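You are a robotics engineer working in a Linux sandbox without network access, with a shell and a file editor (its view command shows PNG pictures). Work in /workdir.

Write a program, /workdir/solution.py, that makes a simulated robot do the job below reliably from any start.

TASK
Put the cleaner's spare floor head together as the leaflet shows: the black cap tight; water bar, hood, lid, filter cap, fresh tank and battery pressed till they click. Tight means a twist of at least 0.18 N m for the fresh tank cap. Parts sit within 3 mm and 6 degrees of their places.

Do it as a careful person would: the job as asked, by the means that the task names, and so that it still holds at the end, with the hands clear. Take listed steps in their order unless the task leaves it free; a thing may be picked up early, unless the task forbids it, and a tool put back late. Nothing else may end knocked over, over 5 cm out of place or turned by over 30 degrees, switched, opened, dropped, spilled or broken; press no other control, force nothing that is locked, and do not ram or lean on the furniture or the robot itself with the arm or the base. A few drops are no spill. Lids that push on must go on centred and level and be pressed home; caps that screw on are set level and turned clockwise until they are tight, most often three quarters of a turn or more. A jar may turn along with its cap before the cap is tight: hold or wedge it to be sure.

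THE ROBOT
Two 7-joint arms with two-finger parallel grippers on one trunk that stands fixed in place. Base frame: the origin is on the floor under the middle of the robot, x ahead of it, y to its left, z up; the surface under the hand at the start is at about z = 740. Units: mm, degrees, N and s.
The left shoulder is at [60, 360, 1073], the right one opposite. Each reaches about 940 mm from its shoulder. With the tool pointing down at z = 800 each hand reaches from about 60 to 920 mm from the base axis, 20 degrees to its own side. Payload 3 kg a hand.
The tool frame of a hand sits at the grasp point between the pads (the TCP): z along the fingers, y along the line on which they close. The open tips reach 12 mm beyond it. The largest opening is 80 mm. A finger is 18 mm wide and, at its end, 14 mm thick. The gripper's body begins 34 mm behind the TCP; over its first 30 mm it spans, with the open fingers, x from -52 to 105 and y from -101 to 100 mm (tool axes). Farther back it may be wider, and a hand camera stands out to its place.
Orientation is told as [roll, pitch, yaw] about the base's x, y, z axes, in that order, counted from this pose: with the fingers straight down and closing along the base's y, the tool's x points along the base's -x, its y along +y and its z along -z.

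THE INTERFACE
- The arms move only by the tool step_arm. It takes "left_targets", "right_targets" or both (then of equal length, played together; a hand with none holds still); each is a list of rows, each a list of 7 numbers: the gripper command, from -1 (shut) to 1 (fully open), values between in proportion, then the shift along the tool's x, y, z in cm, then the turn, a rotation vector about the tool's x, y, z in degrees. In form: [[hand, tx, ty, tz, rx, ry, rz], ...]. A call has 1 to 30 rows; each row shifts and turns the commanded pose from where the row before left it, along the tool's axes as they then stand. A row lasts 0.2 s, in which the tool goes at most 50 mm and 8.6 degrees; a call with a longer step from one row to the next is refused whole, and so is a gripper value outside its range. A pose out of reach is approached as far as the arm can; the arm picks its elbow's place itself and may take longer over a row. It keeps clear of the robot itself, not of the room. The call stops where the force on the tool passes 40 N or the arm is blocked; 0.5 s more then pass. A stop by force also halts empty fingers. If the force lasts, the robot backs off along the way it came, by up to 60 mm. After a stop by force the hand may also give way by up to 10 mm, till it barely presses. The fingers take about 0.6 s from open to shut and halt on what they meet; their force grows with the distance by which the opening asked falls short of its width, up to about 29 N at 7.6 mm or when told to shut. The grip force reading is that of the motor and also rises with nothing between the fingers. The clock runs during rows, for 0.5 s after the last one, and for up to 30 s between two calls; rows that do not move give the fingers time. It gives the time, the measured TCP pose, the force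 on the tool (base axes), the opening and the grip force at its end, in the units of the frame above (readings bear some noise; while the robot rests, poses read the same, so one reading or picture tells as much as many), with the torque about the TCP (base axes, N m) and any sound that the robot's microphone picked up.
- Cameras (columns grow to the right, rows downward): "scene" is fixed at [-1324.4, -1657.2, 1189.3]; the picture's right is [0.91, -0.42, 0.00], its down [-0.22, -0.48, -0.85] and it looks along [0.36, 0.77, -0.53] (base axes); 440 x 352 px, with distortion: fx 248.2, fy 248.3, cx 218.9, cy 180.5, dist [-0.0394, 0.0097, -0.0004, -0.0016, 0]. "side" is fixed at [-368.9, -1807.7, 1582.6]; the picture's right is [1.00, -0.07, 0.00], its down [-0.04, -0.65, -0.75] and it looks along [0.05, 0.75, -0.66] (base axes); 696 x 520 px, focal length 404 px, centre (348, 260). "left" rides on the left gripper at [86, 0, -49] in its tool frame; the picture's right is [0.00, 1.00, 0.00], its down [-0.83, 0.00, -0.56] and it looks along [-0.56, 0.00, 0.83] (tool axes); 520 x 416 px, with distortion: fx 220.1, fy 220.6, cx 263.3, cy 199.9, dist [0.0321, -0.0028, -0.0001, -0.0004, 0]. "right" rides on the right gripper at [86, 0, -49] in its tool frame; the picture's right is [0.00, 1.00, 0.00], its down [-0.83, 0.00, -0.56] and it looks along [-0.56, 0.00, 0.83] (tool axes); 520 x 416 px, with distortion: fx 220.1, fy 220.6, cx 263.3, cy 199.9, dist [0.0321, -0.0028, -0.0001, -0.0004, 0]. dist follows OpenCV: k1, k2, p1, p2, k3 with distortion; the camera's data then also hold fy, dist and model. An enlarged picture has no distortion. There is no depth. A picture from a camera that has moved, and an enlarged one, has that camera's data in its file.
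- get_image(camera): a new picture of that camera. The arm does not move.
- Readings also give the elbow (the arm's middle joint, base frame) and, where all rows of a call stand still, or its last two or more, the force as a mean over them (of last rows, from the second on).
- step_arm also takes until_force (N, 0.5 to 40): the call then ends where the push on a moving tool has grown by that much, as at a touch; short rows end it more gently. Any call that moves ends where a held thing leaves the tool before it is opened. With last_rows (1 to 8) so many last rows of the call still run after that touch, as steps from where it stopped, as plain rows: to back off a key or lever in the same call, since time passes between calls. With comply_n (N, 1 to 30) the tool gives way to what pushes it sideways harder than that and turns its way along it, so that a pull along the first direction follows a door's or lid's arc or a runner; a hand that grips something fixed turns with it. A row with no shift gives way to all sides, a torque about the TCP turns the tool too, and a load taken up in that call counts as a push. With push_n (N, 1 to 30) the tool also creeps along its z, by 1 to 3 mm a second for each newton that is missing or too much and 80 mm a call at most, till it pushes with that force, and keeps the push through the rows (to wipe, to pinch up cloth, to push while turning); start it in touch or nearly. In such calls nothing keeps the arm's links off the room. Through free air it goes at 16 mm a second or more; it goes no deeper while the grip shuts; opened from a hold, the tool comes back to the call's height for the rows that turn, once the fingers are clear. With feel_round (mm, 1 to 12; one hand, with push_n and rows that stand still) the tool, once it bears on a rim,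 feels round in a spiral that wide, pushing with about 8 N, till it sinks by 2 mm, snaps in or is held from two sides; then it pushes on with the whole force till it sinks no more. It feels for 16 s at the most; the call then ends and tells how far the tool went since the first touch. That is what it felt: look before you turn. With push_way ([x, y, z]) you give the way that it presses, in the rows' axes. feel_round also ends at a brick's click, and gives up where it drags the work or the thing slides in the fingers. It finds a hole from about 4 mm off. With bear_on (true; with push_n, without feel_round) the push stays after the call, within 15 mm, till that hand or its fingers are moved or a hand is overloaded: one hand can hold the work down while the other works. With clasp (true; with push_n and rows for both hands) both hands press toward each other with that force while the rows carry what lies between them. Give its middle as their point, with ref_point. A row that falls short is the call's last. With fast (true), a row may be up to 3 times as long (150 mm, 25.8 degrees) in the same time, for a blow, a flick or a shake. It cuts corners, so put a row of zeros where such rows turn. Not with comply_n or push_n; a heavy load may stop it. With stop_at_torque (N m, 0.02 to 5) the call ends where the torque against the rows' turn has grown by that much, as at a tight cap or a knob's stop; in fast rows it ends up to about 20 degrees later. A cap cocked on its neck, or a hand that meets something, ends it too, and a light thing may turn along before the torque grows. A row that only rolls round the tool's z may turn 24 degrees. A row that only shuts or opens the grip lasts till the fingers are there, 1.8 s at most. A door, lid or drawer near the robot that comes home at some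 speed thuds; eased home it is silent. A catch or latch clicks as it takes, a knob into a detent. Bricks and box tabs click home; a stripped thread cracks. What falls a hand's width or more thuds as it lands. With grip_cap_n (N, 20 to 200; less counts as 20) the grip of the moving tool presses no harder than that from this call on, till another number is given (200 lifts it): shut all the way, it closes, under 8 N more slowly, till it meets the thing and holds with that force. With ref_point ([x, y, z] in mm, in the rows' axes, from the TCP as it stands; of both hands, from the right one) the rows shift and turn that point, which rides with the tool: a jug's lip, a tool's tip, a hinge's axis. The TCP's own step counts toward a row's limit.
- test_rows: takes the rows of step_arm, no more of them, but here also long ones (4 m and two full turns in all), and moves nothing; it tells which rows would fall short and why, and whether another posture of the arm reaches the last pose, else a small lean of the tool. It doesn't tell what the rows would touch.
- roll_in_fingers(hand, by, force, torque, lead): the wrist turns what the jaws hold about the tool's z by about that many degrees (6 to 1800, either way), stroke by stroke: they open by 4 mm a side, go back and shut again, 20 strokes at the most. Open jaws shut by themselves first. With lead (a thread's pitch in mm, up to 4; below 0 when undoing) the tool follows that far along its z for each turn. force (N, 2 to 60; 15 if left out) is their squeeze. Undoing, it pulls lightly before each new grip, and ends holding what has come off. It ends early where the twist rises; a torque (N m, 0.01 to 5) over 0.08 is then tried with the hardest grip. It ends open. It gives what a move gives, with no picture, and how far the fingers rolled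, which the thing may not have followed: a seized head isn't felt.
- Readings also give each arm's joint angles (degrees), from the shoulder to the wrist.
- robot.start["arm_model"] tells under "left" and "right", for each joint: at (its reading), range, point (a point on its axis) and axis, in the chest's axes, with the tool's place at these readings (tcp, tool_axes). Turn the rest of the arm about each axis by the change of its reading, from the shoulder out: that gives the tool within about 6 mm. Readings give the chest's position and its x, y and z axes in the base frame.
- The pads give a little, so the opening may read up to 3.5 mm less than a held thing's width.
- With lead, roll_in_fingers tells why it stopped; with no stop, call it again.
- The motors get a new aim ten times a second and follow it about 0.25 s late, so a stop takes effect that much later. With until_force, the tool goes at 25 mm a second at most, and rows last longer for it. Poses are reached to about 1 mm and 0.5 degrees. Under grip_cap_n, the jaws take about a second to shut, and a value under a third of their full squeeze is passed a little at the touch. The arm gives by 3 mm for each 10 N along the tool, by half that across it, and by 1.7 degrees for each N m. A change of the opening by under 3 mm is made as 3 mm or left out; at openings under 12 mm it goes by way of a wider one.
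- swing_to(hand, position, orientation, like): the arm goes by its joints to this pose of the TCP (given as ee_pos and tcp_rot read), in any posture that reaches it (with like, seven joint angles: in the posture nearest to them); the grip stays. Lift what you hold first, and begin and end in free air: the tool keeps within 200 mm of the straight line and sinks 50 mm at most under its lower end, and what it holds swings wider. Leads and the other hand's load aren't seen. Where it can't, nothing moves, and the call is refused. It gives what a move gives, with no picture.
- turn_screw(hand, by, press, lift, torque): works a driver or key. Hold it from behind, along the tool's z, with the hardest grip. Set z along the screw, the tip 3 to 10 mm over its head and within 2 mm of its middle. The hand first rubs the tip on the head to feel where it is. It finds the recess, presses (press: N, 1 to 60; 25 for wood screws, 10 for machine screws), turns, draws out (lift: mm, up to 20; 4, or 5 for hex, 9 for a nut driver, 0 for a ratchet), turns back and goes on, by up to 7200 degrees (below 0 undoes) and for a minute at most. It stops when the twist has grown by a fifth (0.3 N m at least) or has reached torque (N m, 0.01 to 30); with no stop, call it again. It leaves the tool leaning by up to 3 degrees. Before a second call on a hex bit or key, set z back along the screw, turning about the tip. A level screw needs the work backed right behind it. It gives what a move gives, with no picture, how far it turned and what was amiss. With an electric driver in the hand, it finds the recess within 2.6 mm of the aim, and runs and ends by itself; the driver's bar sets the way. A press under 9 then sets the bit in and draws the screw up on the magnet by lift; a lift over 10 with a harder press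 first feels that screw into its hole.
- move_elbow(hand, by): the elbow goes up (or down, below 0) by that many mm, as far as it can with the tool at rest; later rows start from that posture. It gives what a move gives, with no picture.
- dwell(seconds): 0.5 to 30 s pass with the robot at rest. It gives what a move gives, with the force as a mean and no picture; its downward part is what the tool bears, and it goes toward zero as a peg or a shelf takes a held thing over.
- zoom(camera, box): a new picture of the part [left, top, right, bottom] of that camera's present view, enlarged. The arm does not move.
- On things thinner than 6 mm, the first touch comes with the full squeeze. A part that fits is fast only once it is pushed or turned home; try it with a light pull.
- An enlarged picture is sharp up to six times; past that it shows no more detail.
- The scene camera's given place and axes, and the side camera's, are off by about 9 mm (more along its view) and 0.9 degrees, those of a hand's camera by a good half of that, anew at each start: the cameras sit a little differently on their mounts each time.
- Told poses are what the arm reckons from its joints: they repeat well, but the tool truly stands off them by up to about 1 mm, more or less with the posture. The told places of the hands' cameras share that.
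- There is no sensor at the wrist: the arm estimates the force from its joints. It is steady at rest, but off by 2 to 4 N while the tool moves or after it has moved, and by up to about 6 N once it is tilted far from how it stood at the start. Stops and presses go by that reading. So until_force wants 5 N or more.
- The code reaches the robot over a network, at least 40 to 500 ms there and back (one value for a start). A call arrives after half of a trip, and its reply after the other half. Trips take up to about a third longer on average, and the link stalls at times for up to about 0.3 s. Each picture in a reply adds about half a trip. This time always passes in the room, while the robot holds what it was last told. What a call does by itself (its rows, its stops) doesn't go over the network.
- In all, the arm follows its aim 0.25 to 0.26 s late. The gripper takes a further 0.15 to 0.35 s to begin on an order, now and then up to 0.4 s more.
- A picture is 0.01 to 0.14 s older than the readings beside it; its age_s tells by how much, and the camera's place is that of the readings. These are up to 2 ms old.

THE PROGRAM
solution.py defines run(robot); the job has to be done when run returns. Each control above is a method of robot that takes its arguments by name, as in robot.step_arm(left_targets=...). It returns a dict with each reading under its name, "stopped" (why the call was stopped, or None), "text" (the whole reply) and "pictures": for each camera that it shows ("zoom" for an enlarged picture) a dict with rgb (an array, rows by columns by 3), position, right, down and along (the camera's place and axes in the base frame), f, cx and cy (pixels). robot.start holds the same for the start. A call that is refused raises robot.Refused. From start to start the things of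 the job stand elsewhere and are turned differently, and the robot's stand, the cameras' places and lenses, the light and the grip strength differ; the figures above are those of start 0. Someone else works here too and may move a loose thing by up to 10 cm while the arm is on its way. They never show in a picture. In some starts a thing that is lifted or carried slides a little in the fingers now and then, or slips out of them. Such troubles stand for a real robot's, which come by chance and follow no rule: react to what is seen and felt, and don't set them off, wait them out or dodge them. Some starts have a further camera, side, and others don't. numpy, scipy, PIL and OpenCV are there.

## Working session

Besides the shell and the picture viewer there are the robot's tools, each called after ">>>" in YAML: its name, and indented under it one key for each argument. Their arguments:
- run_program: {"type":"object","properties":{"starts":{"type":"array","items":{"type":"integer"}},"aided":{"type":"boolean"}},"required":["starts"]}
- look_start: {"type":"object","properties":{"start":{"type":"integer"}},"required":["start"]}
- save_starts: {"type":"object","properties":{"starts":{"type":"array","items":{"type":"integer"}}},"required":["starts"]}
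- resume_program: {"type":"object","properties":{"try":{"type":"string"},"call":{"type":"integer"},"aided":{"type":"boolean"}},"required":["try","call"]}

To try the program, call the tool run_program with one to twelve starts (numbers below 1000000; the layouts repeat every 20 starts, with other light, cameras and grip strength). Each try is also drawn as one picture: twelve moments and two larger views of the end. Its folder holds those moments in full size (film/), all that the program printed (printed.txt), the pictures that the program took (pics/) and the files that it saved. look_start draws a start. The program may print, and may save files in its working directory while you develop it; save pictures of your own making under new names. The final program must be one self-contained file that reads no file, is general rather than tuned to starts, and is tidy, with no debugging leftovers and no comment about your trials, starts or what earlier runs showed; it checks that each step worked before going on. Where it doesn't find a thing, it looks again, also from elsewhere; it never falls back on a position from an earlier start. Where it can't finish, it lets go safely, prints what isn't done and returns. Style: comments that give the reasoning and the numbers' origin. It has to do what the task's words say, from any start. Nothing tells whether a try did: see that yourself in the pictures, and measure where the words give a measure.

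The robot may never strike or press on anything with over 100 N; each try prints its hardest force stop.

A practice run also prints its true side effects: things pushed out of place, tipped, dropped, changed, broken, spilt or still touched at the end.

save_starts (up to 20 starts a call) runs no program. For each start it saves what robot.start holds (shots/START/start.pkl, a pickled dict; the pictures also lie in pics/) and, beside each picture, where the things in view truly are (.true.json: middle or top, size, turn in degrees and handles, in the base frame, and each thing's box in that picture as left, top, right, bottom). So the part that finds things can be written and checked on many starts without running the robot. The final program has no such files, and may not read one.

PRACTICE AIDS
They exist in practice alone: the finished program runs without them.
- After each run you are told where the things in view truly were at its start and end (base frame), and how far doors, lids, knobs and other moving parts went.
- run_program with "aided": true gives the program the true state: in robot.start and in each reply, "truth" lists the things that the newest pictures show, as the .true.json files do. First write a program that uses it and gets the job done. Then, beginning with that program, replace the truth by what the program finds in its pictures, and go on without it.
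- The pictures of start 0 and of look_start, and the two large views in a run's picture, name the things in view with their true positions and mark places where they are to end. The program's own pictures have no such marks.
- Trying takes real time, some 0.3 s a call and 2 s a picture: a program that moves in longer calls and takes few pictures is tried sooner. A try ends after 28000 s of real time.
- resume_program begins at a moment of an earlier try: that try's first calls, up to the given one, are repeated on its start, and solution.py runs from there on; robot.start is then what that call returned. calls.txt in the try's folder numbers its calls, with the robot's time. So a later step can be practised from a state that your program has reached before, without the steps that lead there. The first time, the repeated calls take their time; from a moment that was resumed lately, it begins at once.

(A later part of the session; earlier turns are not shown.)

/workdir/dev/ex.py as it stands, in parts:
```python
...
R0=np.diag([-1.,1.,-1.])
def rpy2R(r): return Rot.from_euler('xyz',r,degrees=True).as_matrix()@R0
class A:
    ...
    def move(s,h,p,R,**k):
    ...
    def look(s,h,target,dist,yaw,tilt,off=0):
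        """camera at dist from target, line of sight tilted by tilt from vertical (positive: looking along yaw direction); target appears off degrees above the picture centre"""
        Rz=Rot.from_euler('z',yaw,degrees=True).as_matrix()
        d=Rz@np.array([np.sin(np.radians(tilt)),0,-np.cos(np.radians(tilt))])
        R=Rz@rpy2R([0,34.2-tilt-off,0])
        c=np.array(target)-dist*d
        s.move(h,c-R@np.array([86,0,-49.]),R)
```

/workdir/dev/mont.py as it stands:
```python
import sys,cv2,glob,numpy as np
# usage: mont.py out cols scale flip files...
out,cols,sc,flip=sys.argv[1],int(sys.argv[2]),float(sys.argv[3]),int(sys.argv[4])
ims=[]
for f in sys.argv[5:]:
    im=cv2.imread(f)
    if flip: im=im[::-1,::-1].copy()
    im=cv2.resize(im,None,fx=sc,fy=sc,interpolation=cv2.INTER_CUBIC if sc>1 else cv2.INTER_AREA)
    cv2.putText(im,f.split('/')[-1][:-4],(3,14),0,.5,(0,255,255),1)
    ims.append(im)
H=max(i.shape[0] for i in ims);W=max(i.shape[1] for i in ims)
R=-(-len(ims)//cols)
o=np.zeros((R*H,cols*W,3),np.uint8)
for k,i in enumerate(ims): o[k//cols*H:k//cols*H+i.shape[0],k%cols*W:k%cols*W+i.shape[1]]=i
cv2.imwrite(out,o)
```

View /workdir/dev/t.png

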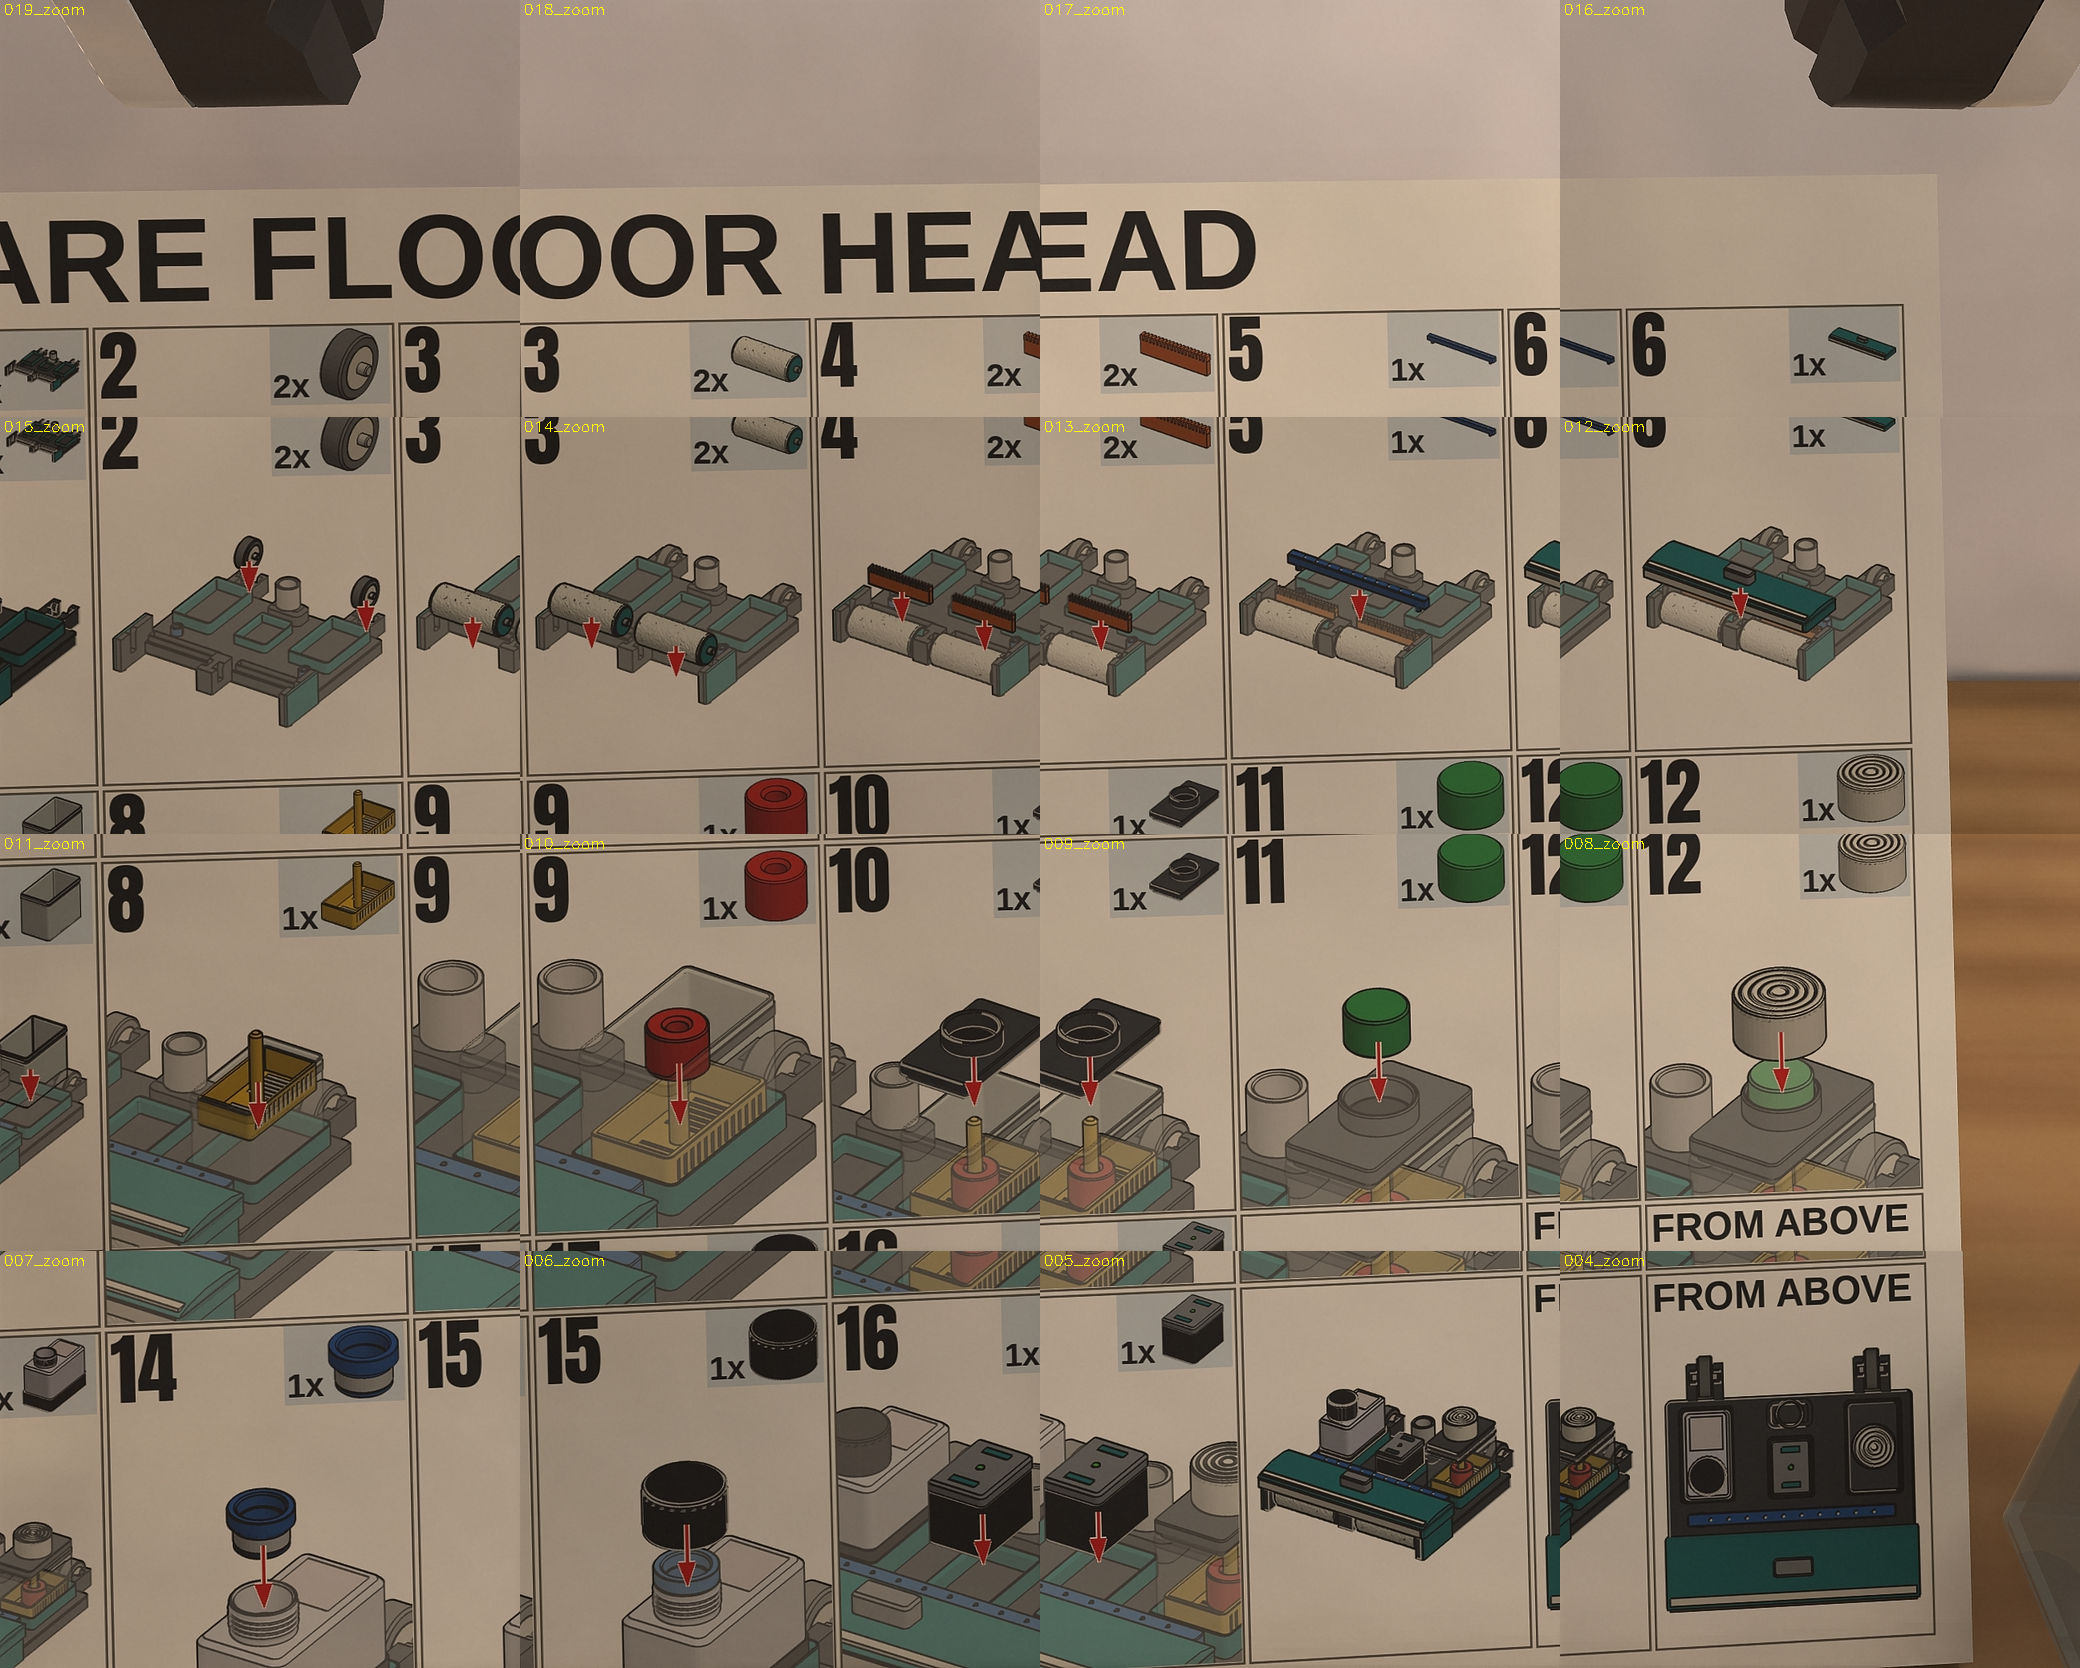

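View /workdir/dev/t2.png

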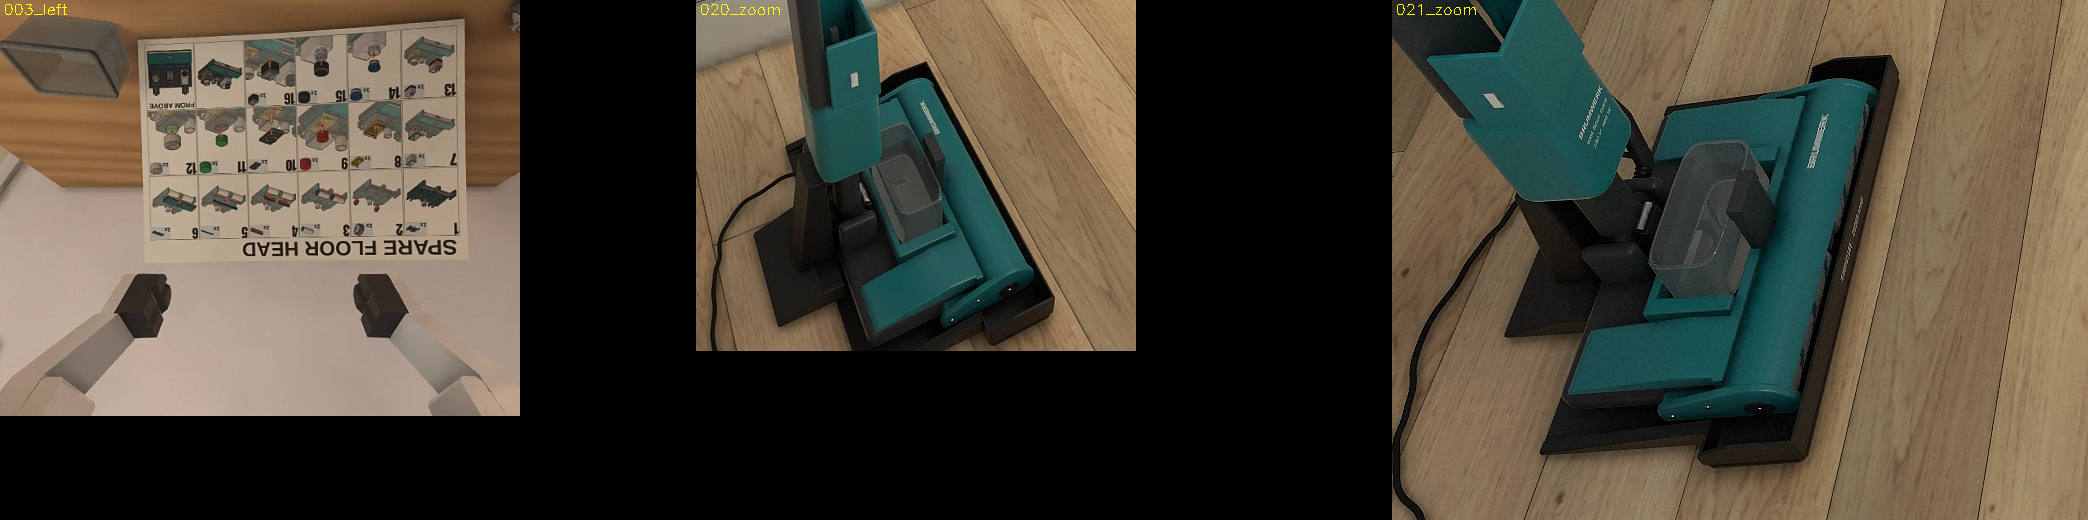

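View /workdir/dev/sheet1.png

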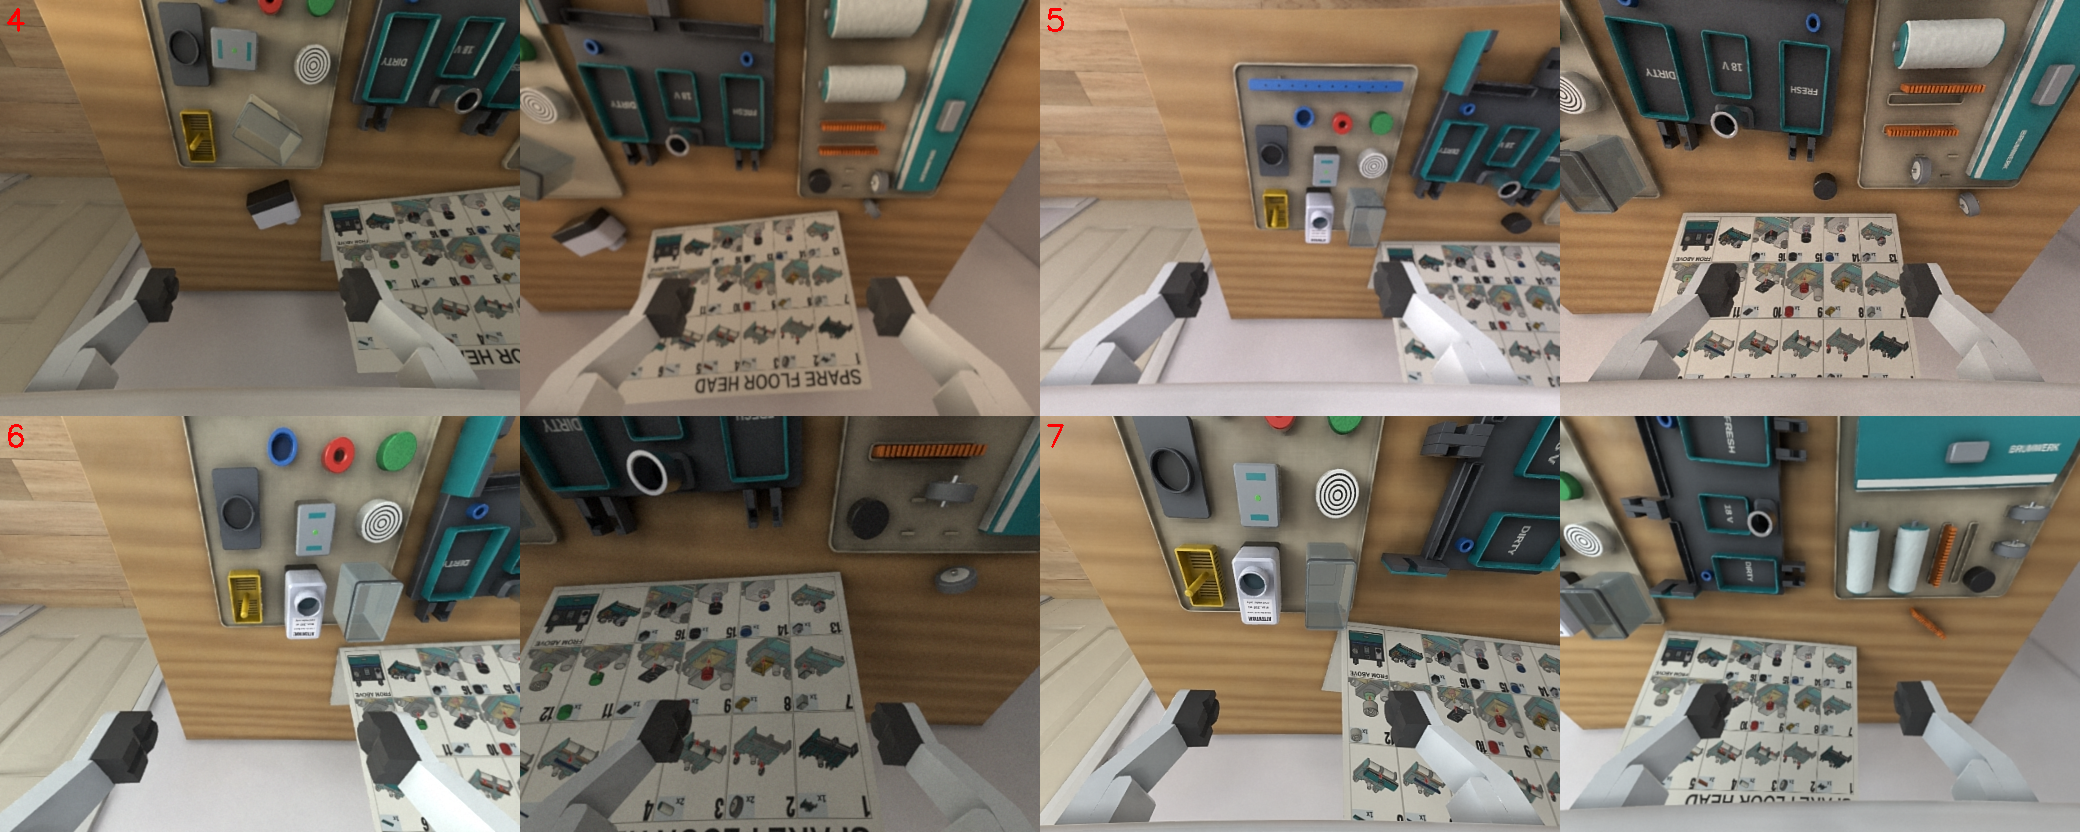

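View /workdir/dev/sheet2.png

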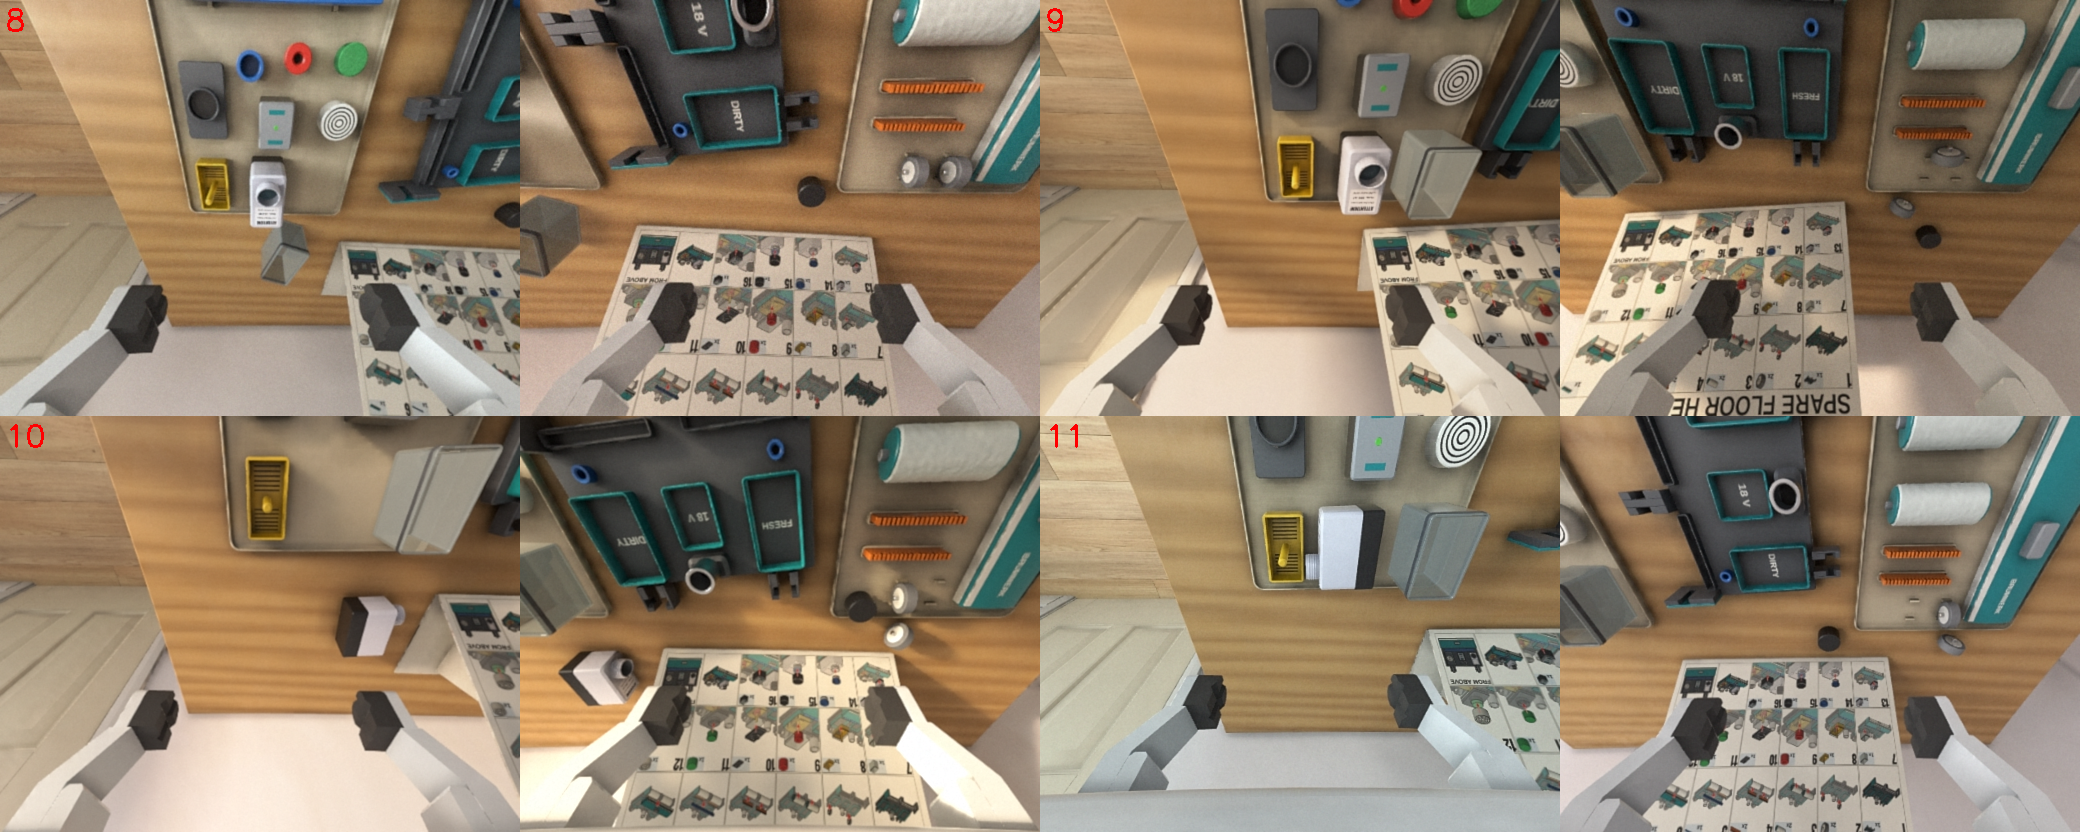

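View /workdir/dev/sheet3.png

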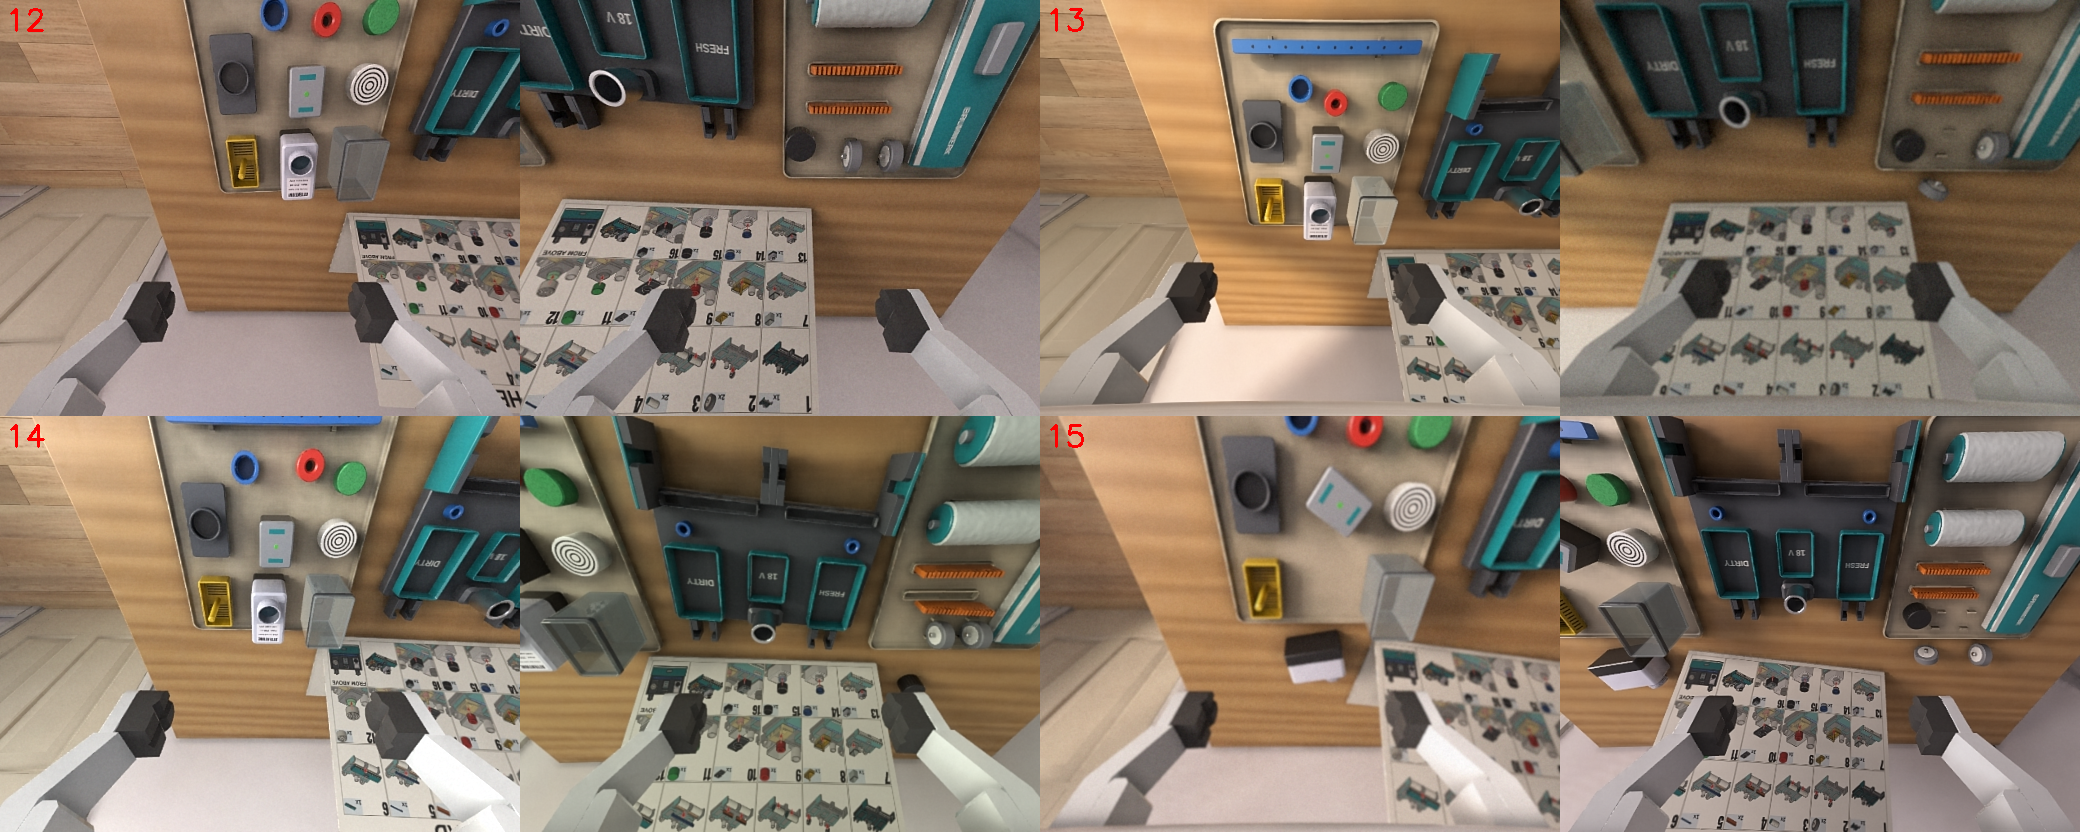

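View /workdir/dev/sheet4.png

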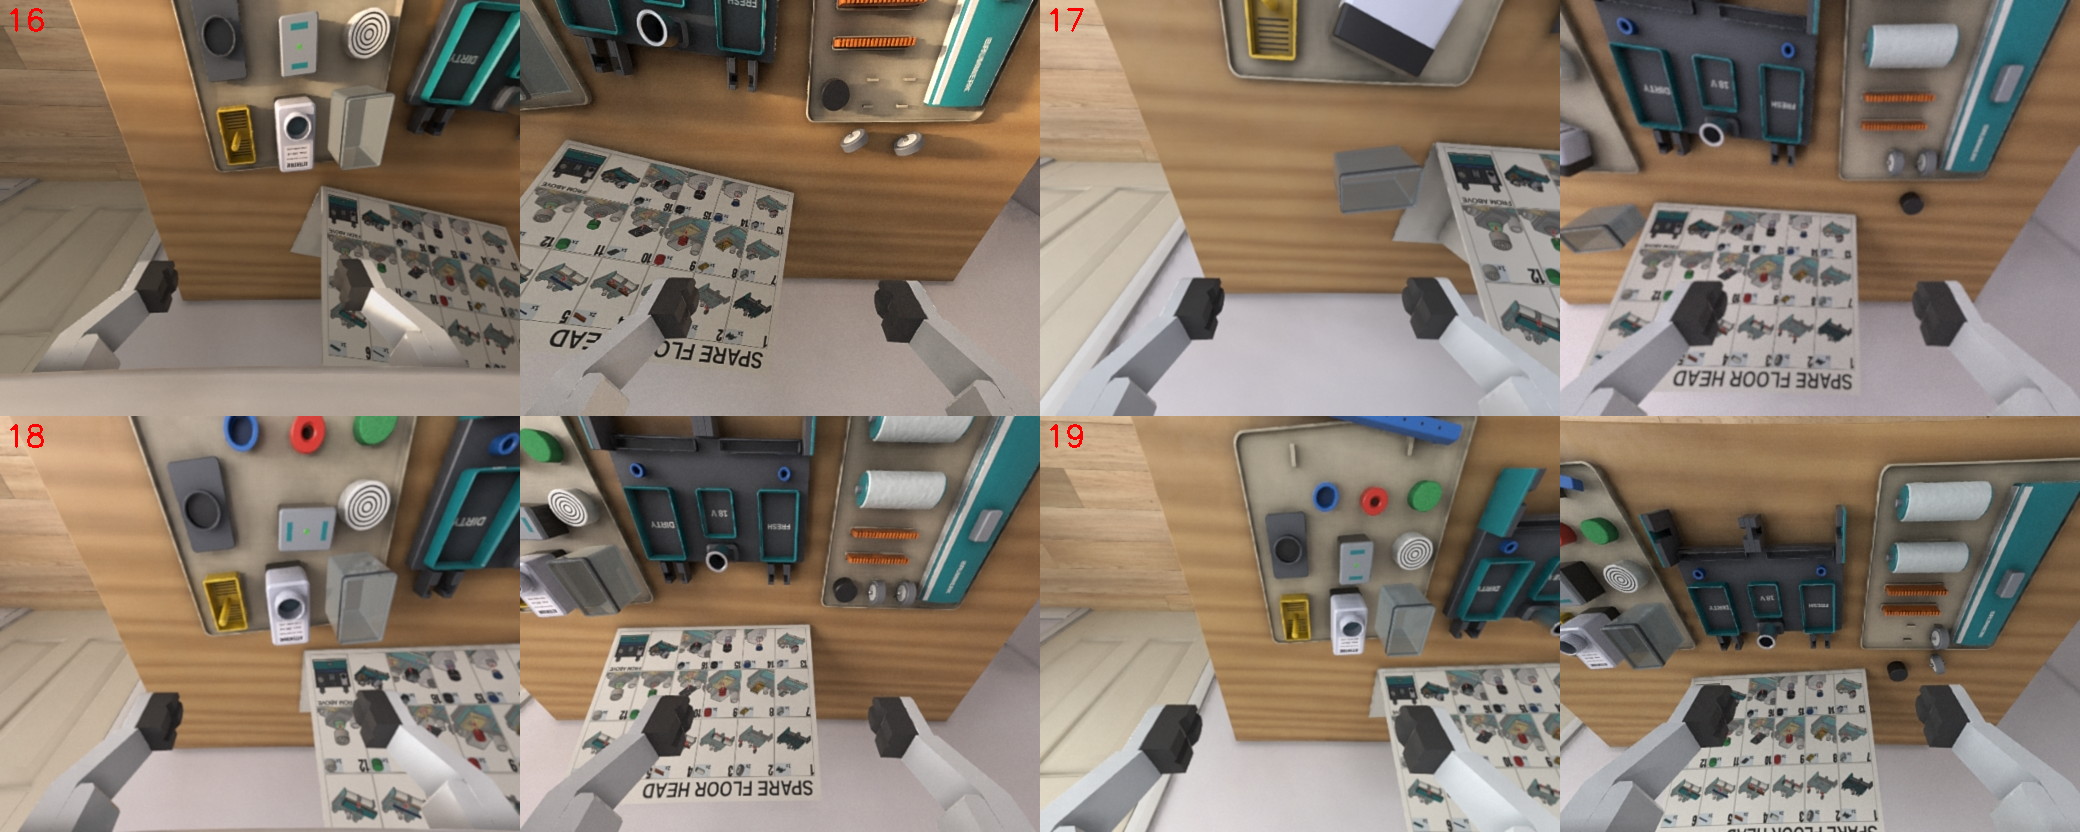

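```bash
cd /workdir; cat >> dev/ex.py <<'E'

def proj(pic,P):
    d=np.array(P,float)-pic['position']
    return np.array([d@pic['right']/(d@pic['along'])*pic['f']+pic['cx'],d@pic['down']/(d@pic['along'])*pic['f']+pic['cy']])
class S(A):
    def __init__(s,robot):
        A.__init__(s,robot); s.recs=[]
    def snap(s,h,tag=''):
        r=s.r.get_image(camera=h); p=r['pictures'][h]; s.full=p
        s.recs.append(dict(hand=h,tag=tag,pic=p,pos=s.last[h+'_ee_pos'],rot=s.last[h+'_tcp_rot'],w=s.last[h+'_grip_width'],q=s.last[h+'_joint angles'],zoom=False,truth=r.get('truth')))
    def zoomat(s,h,P,width,tag=''):
        p=s.full; u=proj(p,P); d=np.linalg.norm(np.array(P)-p['position']); w=max(87,width*p['f']/d); hh=w*.8
        x=min(max(u[0]-w/2,0),520-w); y=min(max(u[1]-hh/2,0),416-hh)
        s.zoombox(h,[x,y,x+w,y+hh],tag)
    def zoombox(s,h,box,tag=''):
        r=s.r.zoom(camera=h,box=[int(round(b)) for b in box])
        s.recs.append(dict(hand=h,tag=tag,pic=r['pictures']['zoom'],pos=s.last[h+'_ee_pos'],rot=s.last[h+'_tcp_rot'],w=s.last[h+'_grip_width'],q=s.last[h+'_joint angles'],zoom=True,box=box))
    def save(s): pickle.dump(s.recs,open('recs.pkl','wb'))
    def grip(s,h,g,n=4):
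        s.g[h]=g; s.last=s.r.step_arm(**{h+'_targets':[[g,0,0,0,0,0,0]]*n})
E
cat > solution.py <<'E'
import sys,time; sys.path.insert(0,'/workdir/dev')
from ex import *
def run(robot):
    t0=time.time()
    a=S(robot)
    a.move('right',np.array([400,-450,1050.]),R0)
    C=np.array([533,88,760.])
    h='left'
    for yaw,tilt,dist in [(0,0,300),(0,35,300),(-45,35,300),(-90,35,300),(-90,0,300),(-120,35,300),(45,35,300),(90,35,300),(90,5,300),(0,-25,300),(0,60,330)]:
        a.look(h,C,dist,yaw,tilt,off=15 if tilt>0 else 10)
        a.dwell=robot.dwell(seconds=.5); a.last=a.dwell
        tag=f'ch{yaw}_{tilt}'
        a.snap(h,tag)
        for dx in (-75,75):
            for dy in (-90,0,90):
                a.zoomat(h,C+[dx,dy,5],150,tag)
        print(time.time()-t0)
    a.move(h,[450,200,1000],R0)
    for g in (1,.3,-.4,-1):
        a.grip(h,g); a.snap(h,'finger')
        a.zoombox(h,[100,250,308,416],'finger');a.zoombox(h,[212,250,420,416],'finger')
    a.save()
E
```

```text
(no output)
```

>>> run_program:
  starts: [18]
  aided: true

```text
start 18: the program ran to its end; ended at 65 s after 117 calls; force stops 0; side effects: none; picture: runs/005_start18/film.png
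truly, at the start (base frame, mm): floor head chassis middle [533.0, 88.0, 778.0], turned -90.0 degrees; rear wheel middle [681.0, 418.0, 766.0], turned -91.0 degrees; short roller middle [438.0, 355.0, 767.0], turned -91.0 degrees; lint comb middle [576.0, 352.0, 758.0], turned -91.0 degrees; rear wheel middle [680.0, 364.0, 766.0], turned -91.0 degrees; short roller middle [515.0, 354.0, 767.0], turned -91.0 degrees; lint comb middle [618.0, 351.0, 758.0], turned -91.0 degrees; small dirty-water tank middle [653.0, -124.0, 783.0], turned -84.0 degrees; dirt basket middle [674.0, -301.0, 777.0], turned -84.0 degrees; red float middle [480.0, -201.0, 756.0], turned -84.0 degrees; foam filter middle [473.0, -135.0, 755.0], turned -84.0 degrees; inlet sieve middle [477.0, -266.0, 755.0], turned -84.0 degrees; water bar middle [401.0, -222.0, 755.0], turned -71.0 degrees; roller hood middle [562.0, 494.0, 763.0], turned -1.0 degrees; dirty tank lid middle [547.0, -314.0, 757.0], turned -84.0 degrees; filter cap middle [545.0, -130.0, 757.0], turned -84.0 degrees
truly, at the end (base frame, mm): floor head chassis middle [533.0, 88.0, 778.0], turned -90.0 degrees; rear wheel middle [681.0, 418.0, 766.0], turned -91.0 degrees; short roller middle [438.0, 355.0, 767.0], turned -91.0 degrees; lint comb middle [576.0, 352.0, 758.0], turned -91.0 degrees; rear wheel middle [680.0, 364.0, 766.0], turned -91.0 degrees; short roller middle [515.0, 354.0, 767.0], turned -91.0 degrees; lint comb middle [618.0, 351.0, 758.0], turned -91.0 degrees; small dirty-water tank middle [653.0, -124.0, 783.0], turned -84.0 degrees; dirt basket middle [674.0, -301.0, 777.0], turned -84.0 degrees; red float middle [480.0, -201.0, 756.0], turned -84.0 degrees; foam filter middle [473.0, -135.0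, 755.0], turned -84.0 degrees; inlet sieve middle [477.0, -266.0, 755.0], turned -84.0 degrees; water bar middle [401.0, -222.0, 755.0], turned -71.0 degrees; roller hood middle [562.0, 494.0, 763.0], turned -1.0 degrees; dirty tank lid middle [547.0, -314.0, 757.0], turned -84.0 degrees; filter cap middle [545.0, -130.0, 757.0], turned -84.0 degrees
right move [ 400. -450. 1050.] [399.7, -450.9, 1049.6] [0.2, -0.2, 0.1] None []
left move [591.  88. 980.] [591.7, 87.6, 980.5] [0.1, 24.3, 0.1] None []
5.343926668167114
left move [457.  88. 982.] [456.3, 88.4, 981.4] [-0.2, -15.9, 0.1] None []
9.293251037597656
left move [479. 142. 982.] [479.4, 141.1, 983.0] [-0.1, -16.0, -45.1] None []
13.32609486579895
left move [533. 164. 982.] [532.3, 164.3, 982.4] [0.3, -15.7, -90.4] None []
17.646787405014038
left move [533.  30. 980.] [533.0, 29.2, 979.1] [-0.2, 24.5, -90.3] None []
21.65364956855774
left move [571. 154. 982.] [570.6, 153.4, 982.7] [0.2, -16.0, -120.2] None []
26.051519632339478
left move [479.  34. 982.] [479.7, 34.3, 981.1] [-0.2, -15.9, 45.3] None []
31.514583349227905
left move [533.  12. 982.] [532.9, 12.4, 982.6] [0.1, -16.0, 89.9] None []
35.73139405250549
left move [533. 133. 990.] [533.7, 132.1, 990.9] [-0.1, 14.2, 90.1] None []
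39.88992094993591
left move [679.  88. 935.] [658.0, 94.6, 941.0] [4.7, 45.1, 14.9] None ['left hand out of reach, approached as far as the arm can: row 11 (row 11: the arm is stretched; short by 9.0 mm and 5.0 degrees)']
44.598299980163574
left move [344.  88. 944.] [345.2, 88.4, 943.8] [0.0, -40.9, 0.2] None []
50.08706331253052
left move [ 450.  200. 1000.] [449.7, 201.0, 1000.0] [-0.4, 0.0, 0.0] None []
```

```bash
cd /workdir; python3 dev/mont.py dev/t.png 4 1 0 $(ls runs/005_start18/pics/*left.png | tail -15 | head -12); cat > dev/t.py <<'E'
import pickle,numpy as np,sys
sys.path.insert(0,'dev')
from ex import *
R=pickle.load(open('runs/005_start18/recs.pkl','rb'))
for r in R:
    p=r['pic']
    if r['zoom'] and r['tag']!='finger': continue
    T=rpy2R(r['rot']); C=np.c_[p['right'],p['down'],p['along']]
    print(r['tag'],r['w'],np.round(T.T@(p['position']-np.array(r['pos'])),2),np.round(Rot.from_matrix(T.T@C).as_euler('xyz',degrees=True),2),p['f'],p.get('fy'),p['cx'],p['cy'],p['rgb'].shape,r.get('box'),p.get('dist'))
print([t['name'] for t in R[0]['truth']])
E
python3 dev/t.py
```

```text
ch0_0 79.9 [ 85.45  -1.1  -48.65] [-34.23  -0.    89.98] 220.1 220.6 263.3 199.9 (416, 520, 3) None [ 0.0321 -0.0028 -0.0001 -0.0004  0.    ]
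ch0_35 79.9 [ 85.51  -0.9  -48.34] [-3.420e+01 -2.000e-02  8.999e+01] 220.1 220.6 263.3 199.9 (416, 520, 3) None [ 0.0321 -0.0028 -0.0001 -0.0004  0.    ]
ch-45_35 79.9 [ 85.4   -0.2  -48.14] [-3.429e+01  3.000e-02  8.997e+01] 220.1 220.6 263.3 199.9 (416, 520, 3) None [ 0.0321 -0.0028 -0.0001 -0.0004  0.    ]
ch-90_35 79.9 [ 85.07   0.59 -48.42] [-3.422e+01  3.000e-02  9.002e+01] 220.1 220.6 263.3 199.9 (416, 520, 3) None [ 0.0321 -0.0028 -0.0001 -0.0004  0.    ]
ch-90_0 79.9 [ 84.99   0.43 -48.64] [-3.427e+01  1.000e-02  8.999e+01] 220.1 220.6 263.3 199.9 (416, 520, 3) None [ 0.0321 -0.0028 -0.0001 -0.0004  0.    ]
ch-120_35 79.9 [ 85.74   1.03 -48.44] [-3.426e+01  5.000e-02  9.003e+01] 220.1 220.6 263.3 199.9 (416, 520, 3) None [ 0.0321 -0.0028 -0.0001 -0.0004  0.    ]
ch45_35 79.9 [ 86.57  -0.99 -48.68] [-3.42e+01 -4.00e-02  9.00e+01] 220.1 220.6 263.3 199.9 (416, 520, 3) None [ 0.0321 -0.0028 -0.0001 -0.0004  0.    ]
ch90_35 79.9 [ 87.12  -0.31 -48.81] [-3.412e+01 -6.000e-02  9.002e+01] 220.1 220.6 263.3 199.9 (416, 520, 3) None [ 0.0321 -0.0028 -0.0001 -0.0004  0.    ]
ch90_5 79.9 [ 86.43  -0.56 -48.48] [-3.420e+01  1.000e-02  9.001e+01] 220.1 220.6 263.3 199.9 (416, 520, 3) None [ 0.0321 -0.0028 -0.0001 -0.0004  0.    ]
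ch0_-25 79.9 [ 85.37  -0.77 -48.72] [-3.424e+01 -2.000e-02  9.003e+01] 220.1 220.6 263.3 199.9 (416, 520, 3) None [ 0.0321 -0.0028 -0.0001 -0.0004  0.    ]
ch0_60 79.9 [ 85.94  -0.85 -48.64] [-3.423e+01 -4.000e-02  8.997e+01] 220.1 220.6 263.3 199.9 (416, 520, 3) None [ 0.0321 -0.0028 -0.0001 -0.0004  0.    ]
finger 79.9 [ 85.3   -0.65 -48.7 ] [-3.423e+01 -8.000e-02  9.002e+01] 220.1 220.6 263.3 199.9 (416, 520, 3) None [ 0.0321 -0.0028 -0.0001 -0.0004  0.    ]
finger 79.9 [ 85.3   -0.65 -48.7 ] [-3.423e+01 -8.000e-02  9.002e+01] 558.8 None 406.8 -118.5 (417, 520, 3) [100, 250, 308, 416] None
finger 79.9 [ 85.3   -0.65 -48.7 ] [-3.423e+01 -8.000e-02  9.002e+01] 557.2 None 129.3 -117.0 (417, 520, 3) [212, 250, 420, 416] None
finger 52.1 [ 85.2   -0.66 -48.8 ] [-3.423e+01 -7.000e-02  9.002e+01] 220.1 220.6 263.3 199.9 (416, 520, 3) None [ 0.0321 -0.0028 -0.0001 -0.0004  0.    ]
finger 52.1 [ 85.2   -0.56 -48.8 ] [-3.423e+01 -7.000e-02  9.001e+01] 558.8 None 406.8 -118.5 (417, 520, 3) [100, 250, 308, 416] None
finger 52.1 [ 85.2   -0.56 -48.8 ] [-3.423e+01 -8.000e-02  9.002e+01] 557.2 None 129.3 -117.0 (417, 520, 3) [212, 250, 420, 416] None
finger 24.1 [ 85.2   -0.56 -48.8 ] [-3.423e+01 -8.000e-02  9.001e+01] 220.1 220.6 263.3 199.9 (416, 520, 3) None [ 0.0321 -0.0028 -0.0001 -0.0004  0.    ]
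finger 24.1 [ 85.2   -0.56 -48.8 ] [-3.423e+01 -7.000e-02  9.001e+01] 558.8 None 406.8 -118.5 (417, 520, 3) [100, 250, 308, 416] None
finger 24.1 [ 85.2   -0.56 -48.8 ] [-3.423e+01 -8.000e-02  9.002e+01] 557.2 None 129.3 -117.0 (417, 520, 3) [212, 250, 420, 416] None
finger 0.0 [ 85.2   -0.56 -48.8 ] [-3.423e+01 -8.000e-02  9.002e+01] 220.1 220.6 263.3 199.9 (416, 520, 3) None [ 0.0321 -0.0028 -0.0001 -0.0004  0.    ]
finger 0.0 [ 85.2   -0.66 -48.8 ] [-3.423e+01 -8.000e-02  9.002e+01] 558.8 None 406.8 -118.5 (417, 520, 3) [100, 250, 308, 416] None
finger 0.0 [ 85.2   -0.56 -48.8 ] [-3.423e+01 -7.000e-02  9.001e+01] 557.2 None 129.3 -117.0 (417, 520, 3) [212, 250, 420, 416] None
['floor head chassis', 'rear wheel', 'short roller', 'lint comb', 'rear wheel', 'short roller', 'lint comb', 'small dirty-water tank', 'dirt basket', 'red float', 'foam filter', 'inlet sieve', 'water bar', 'roller hood', 'dirty tank lid', 'filter cap']
```

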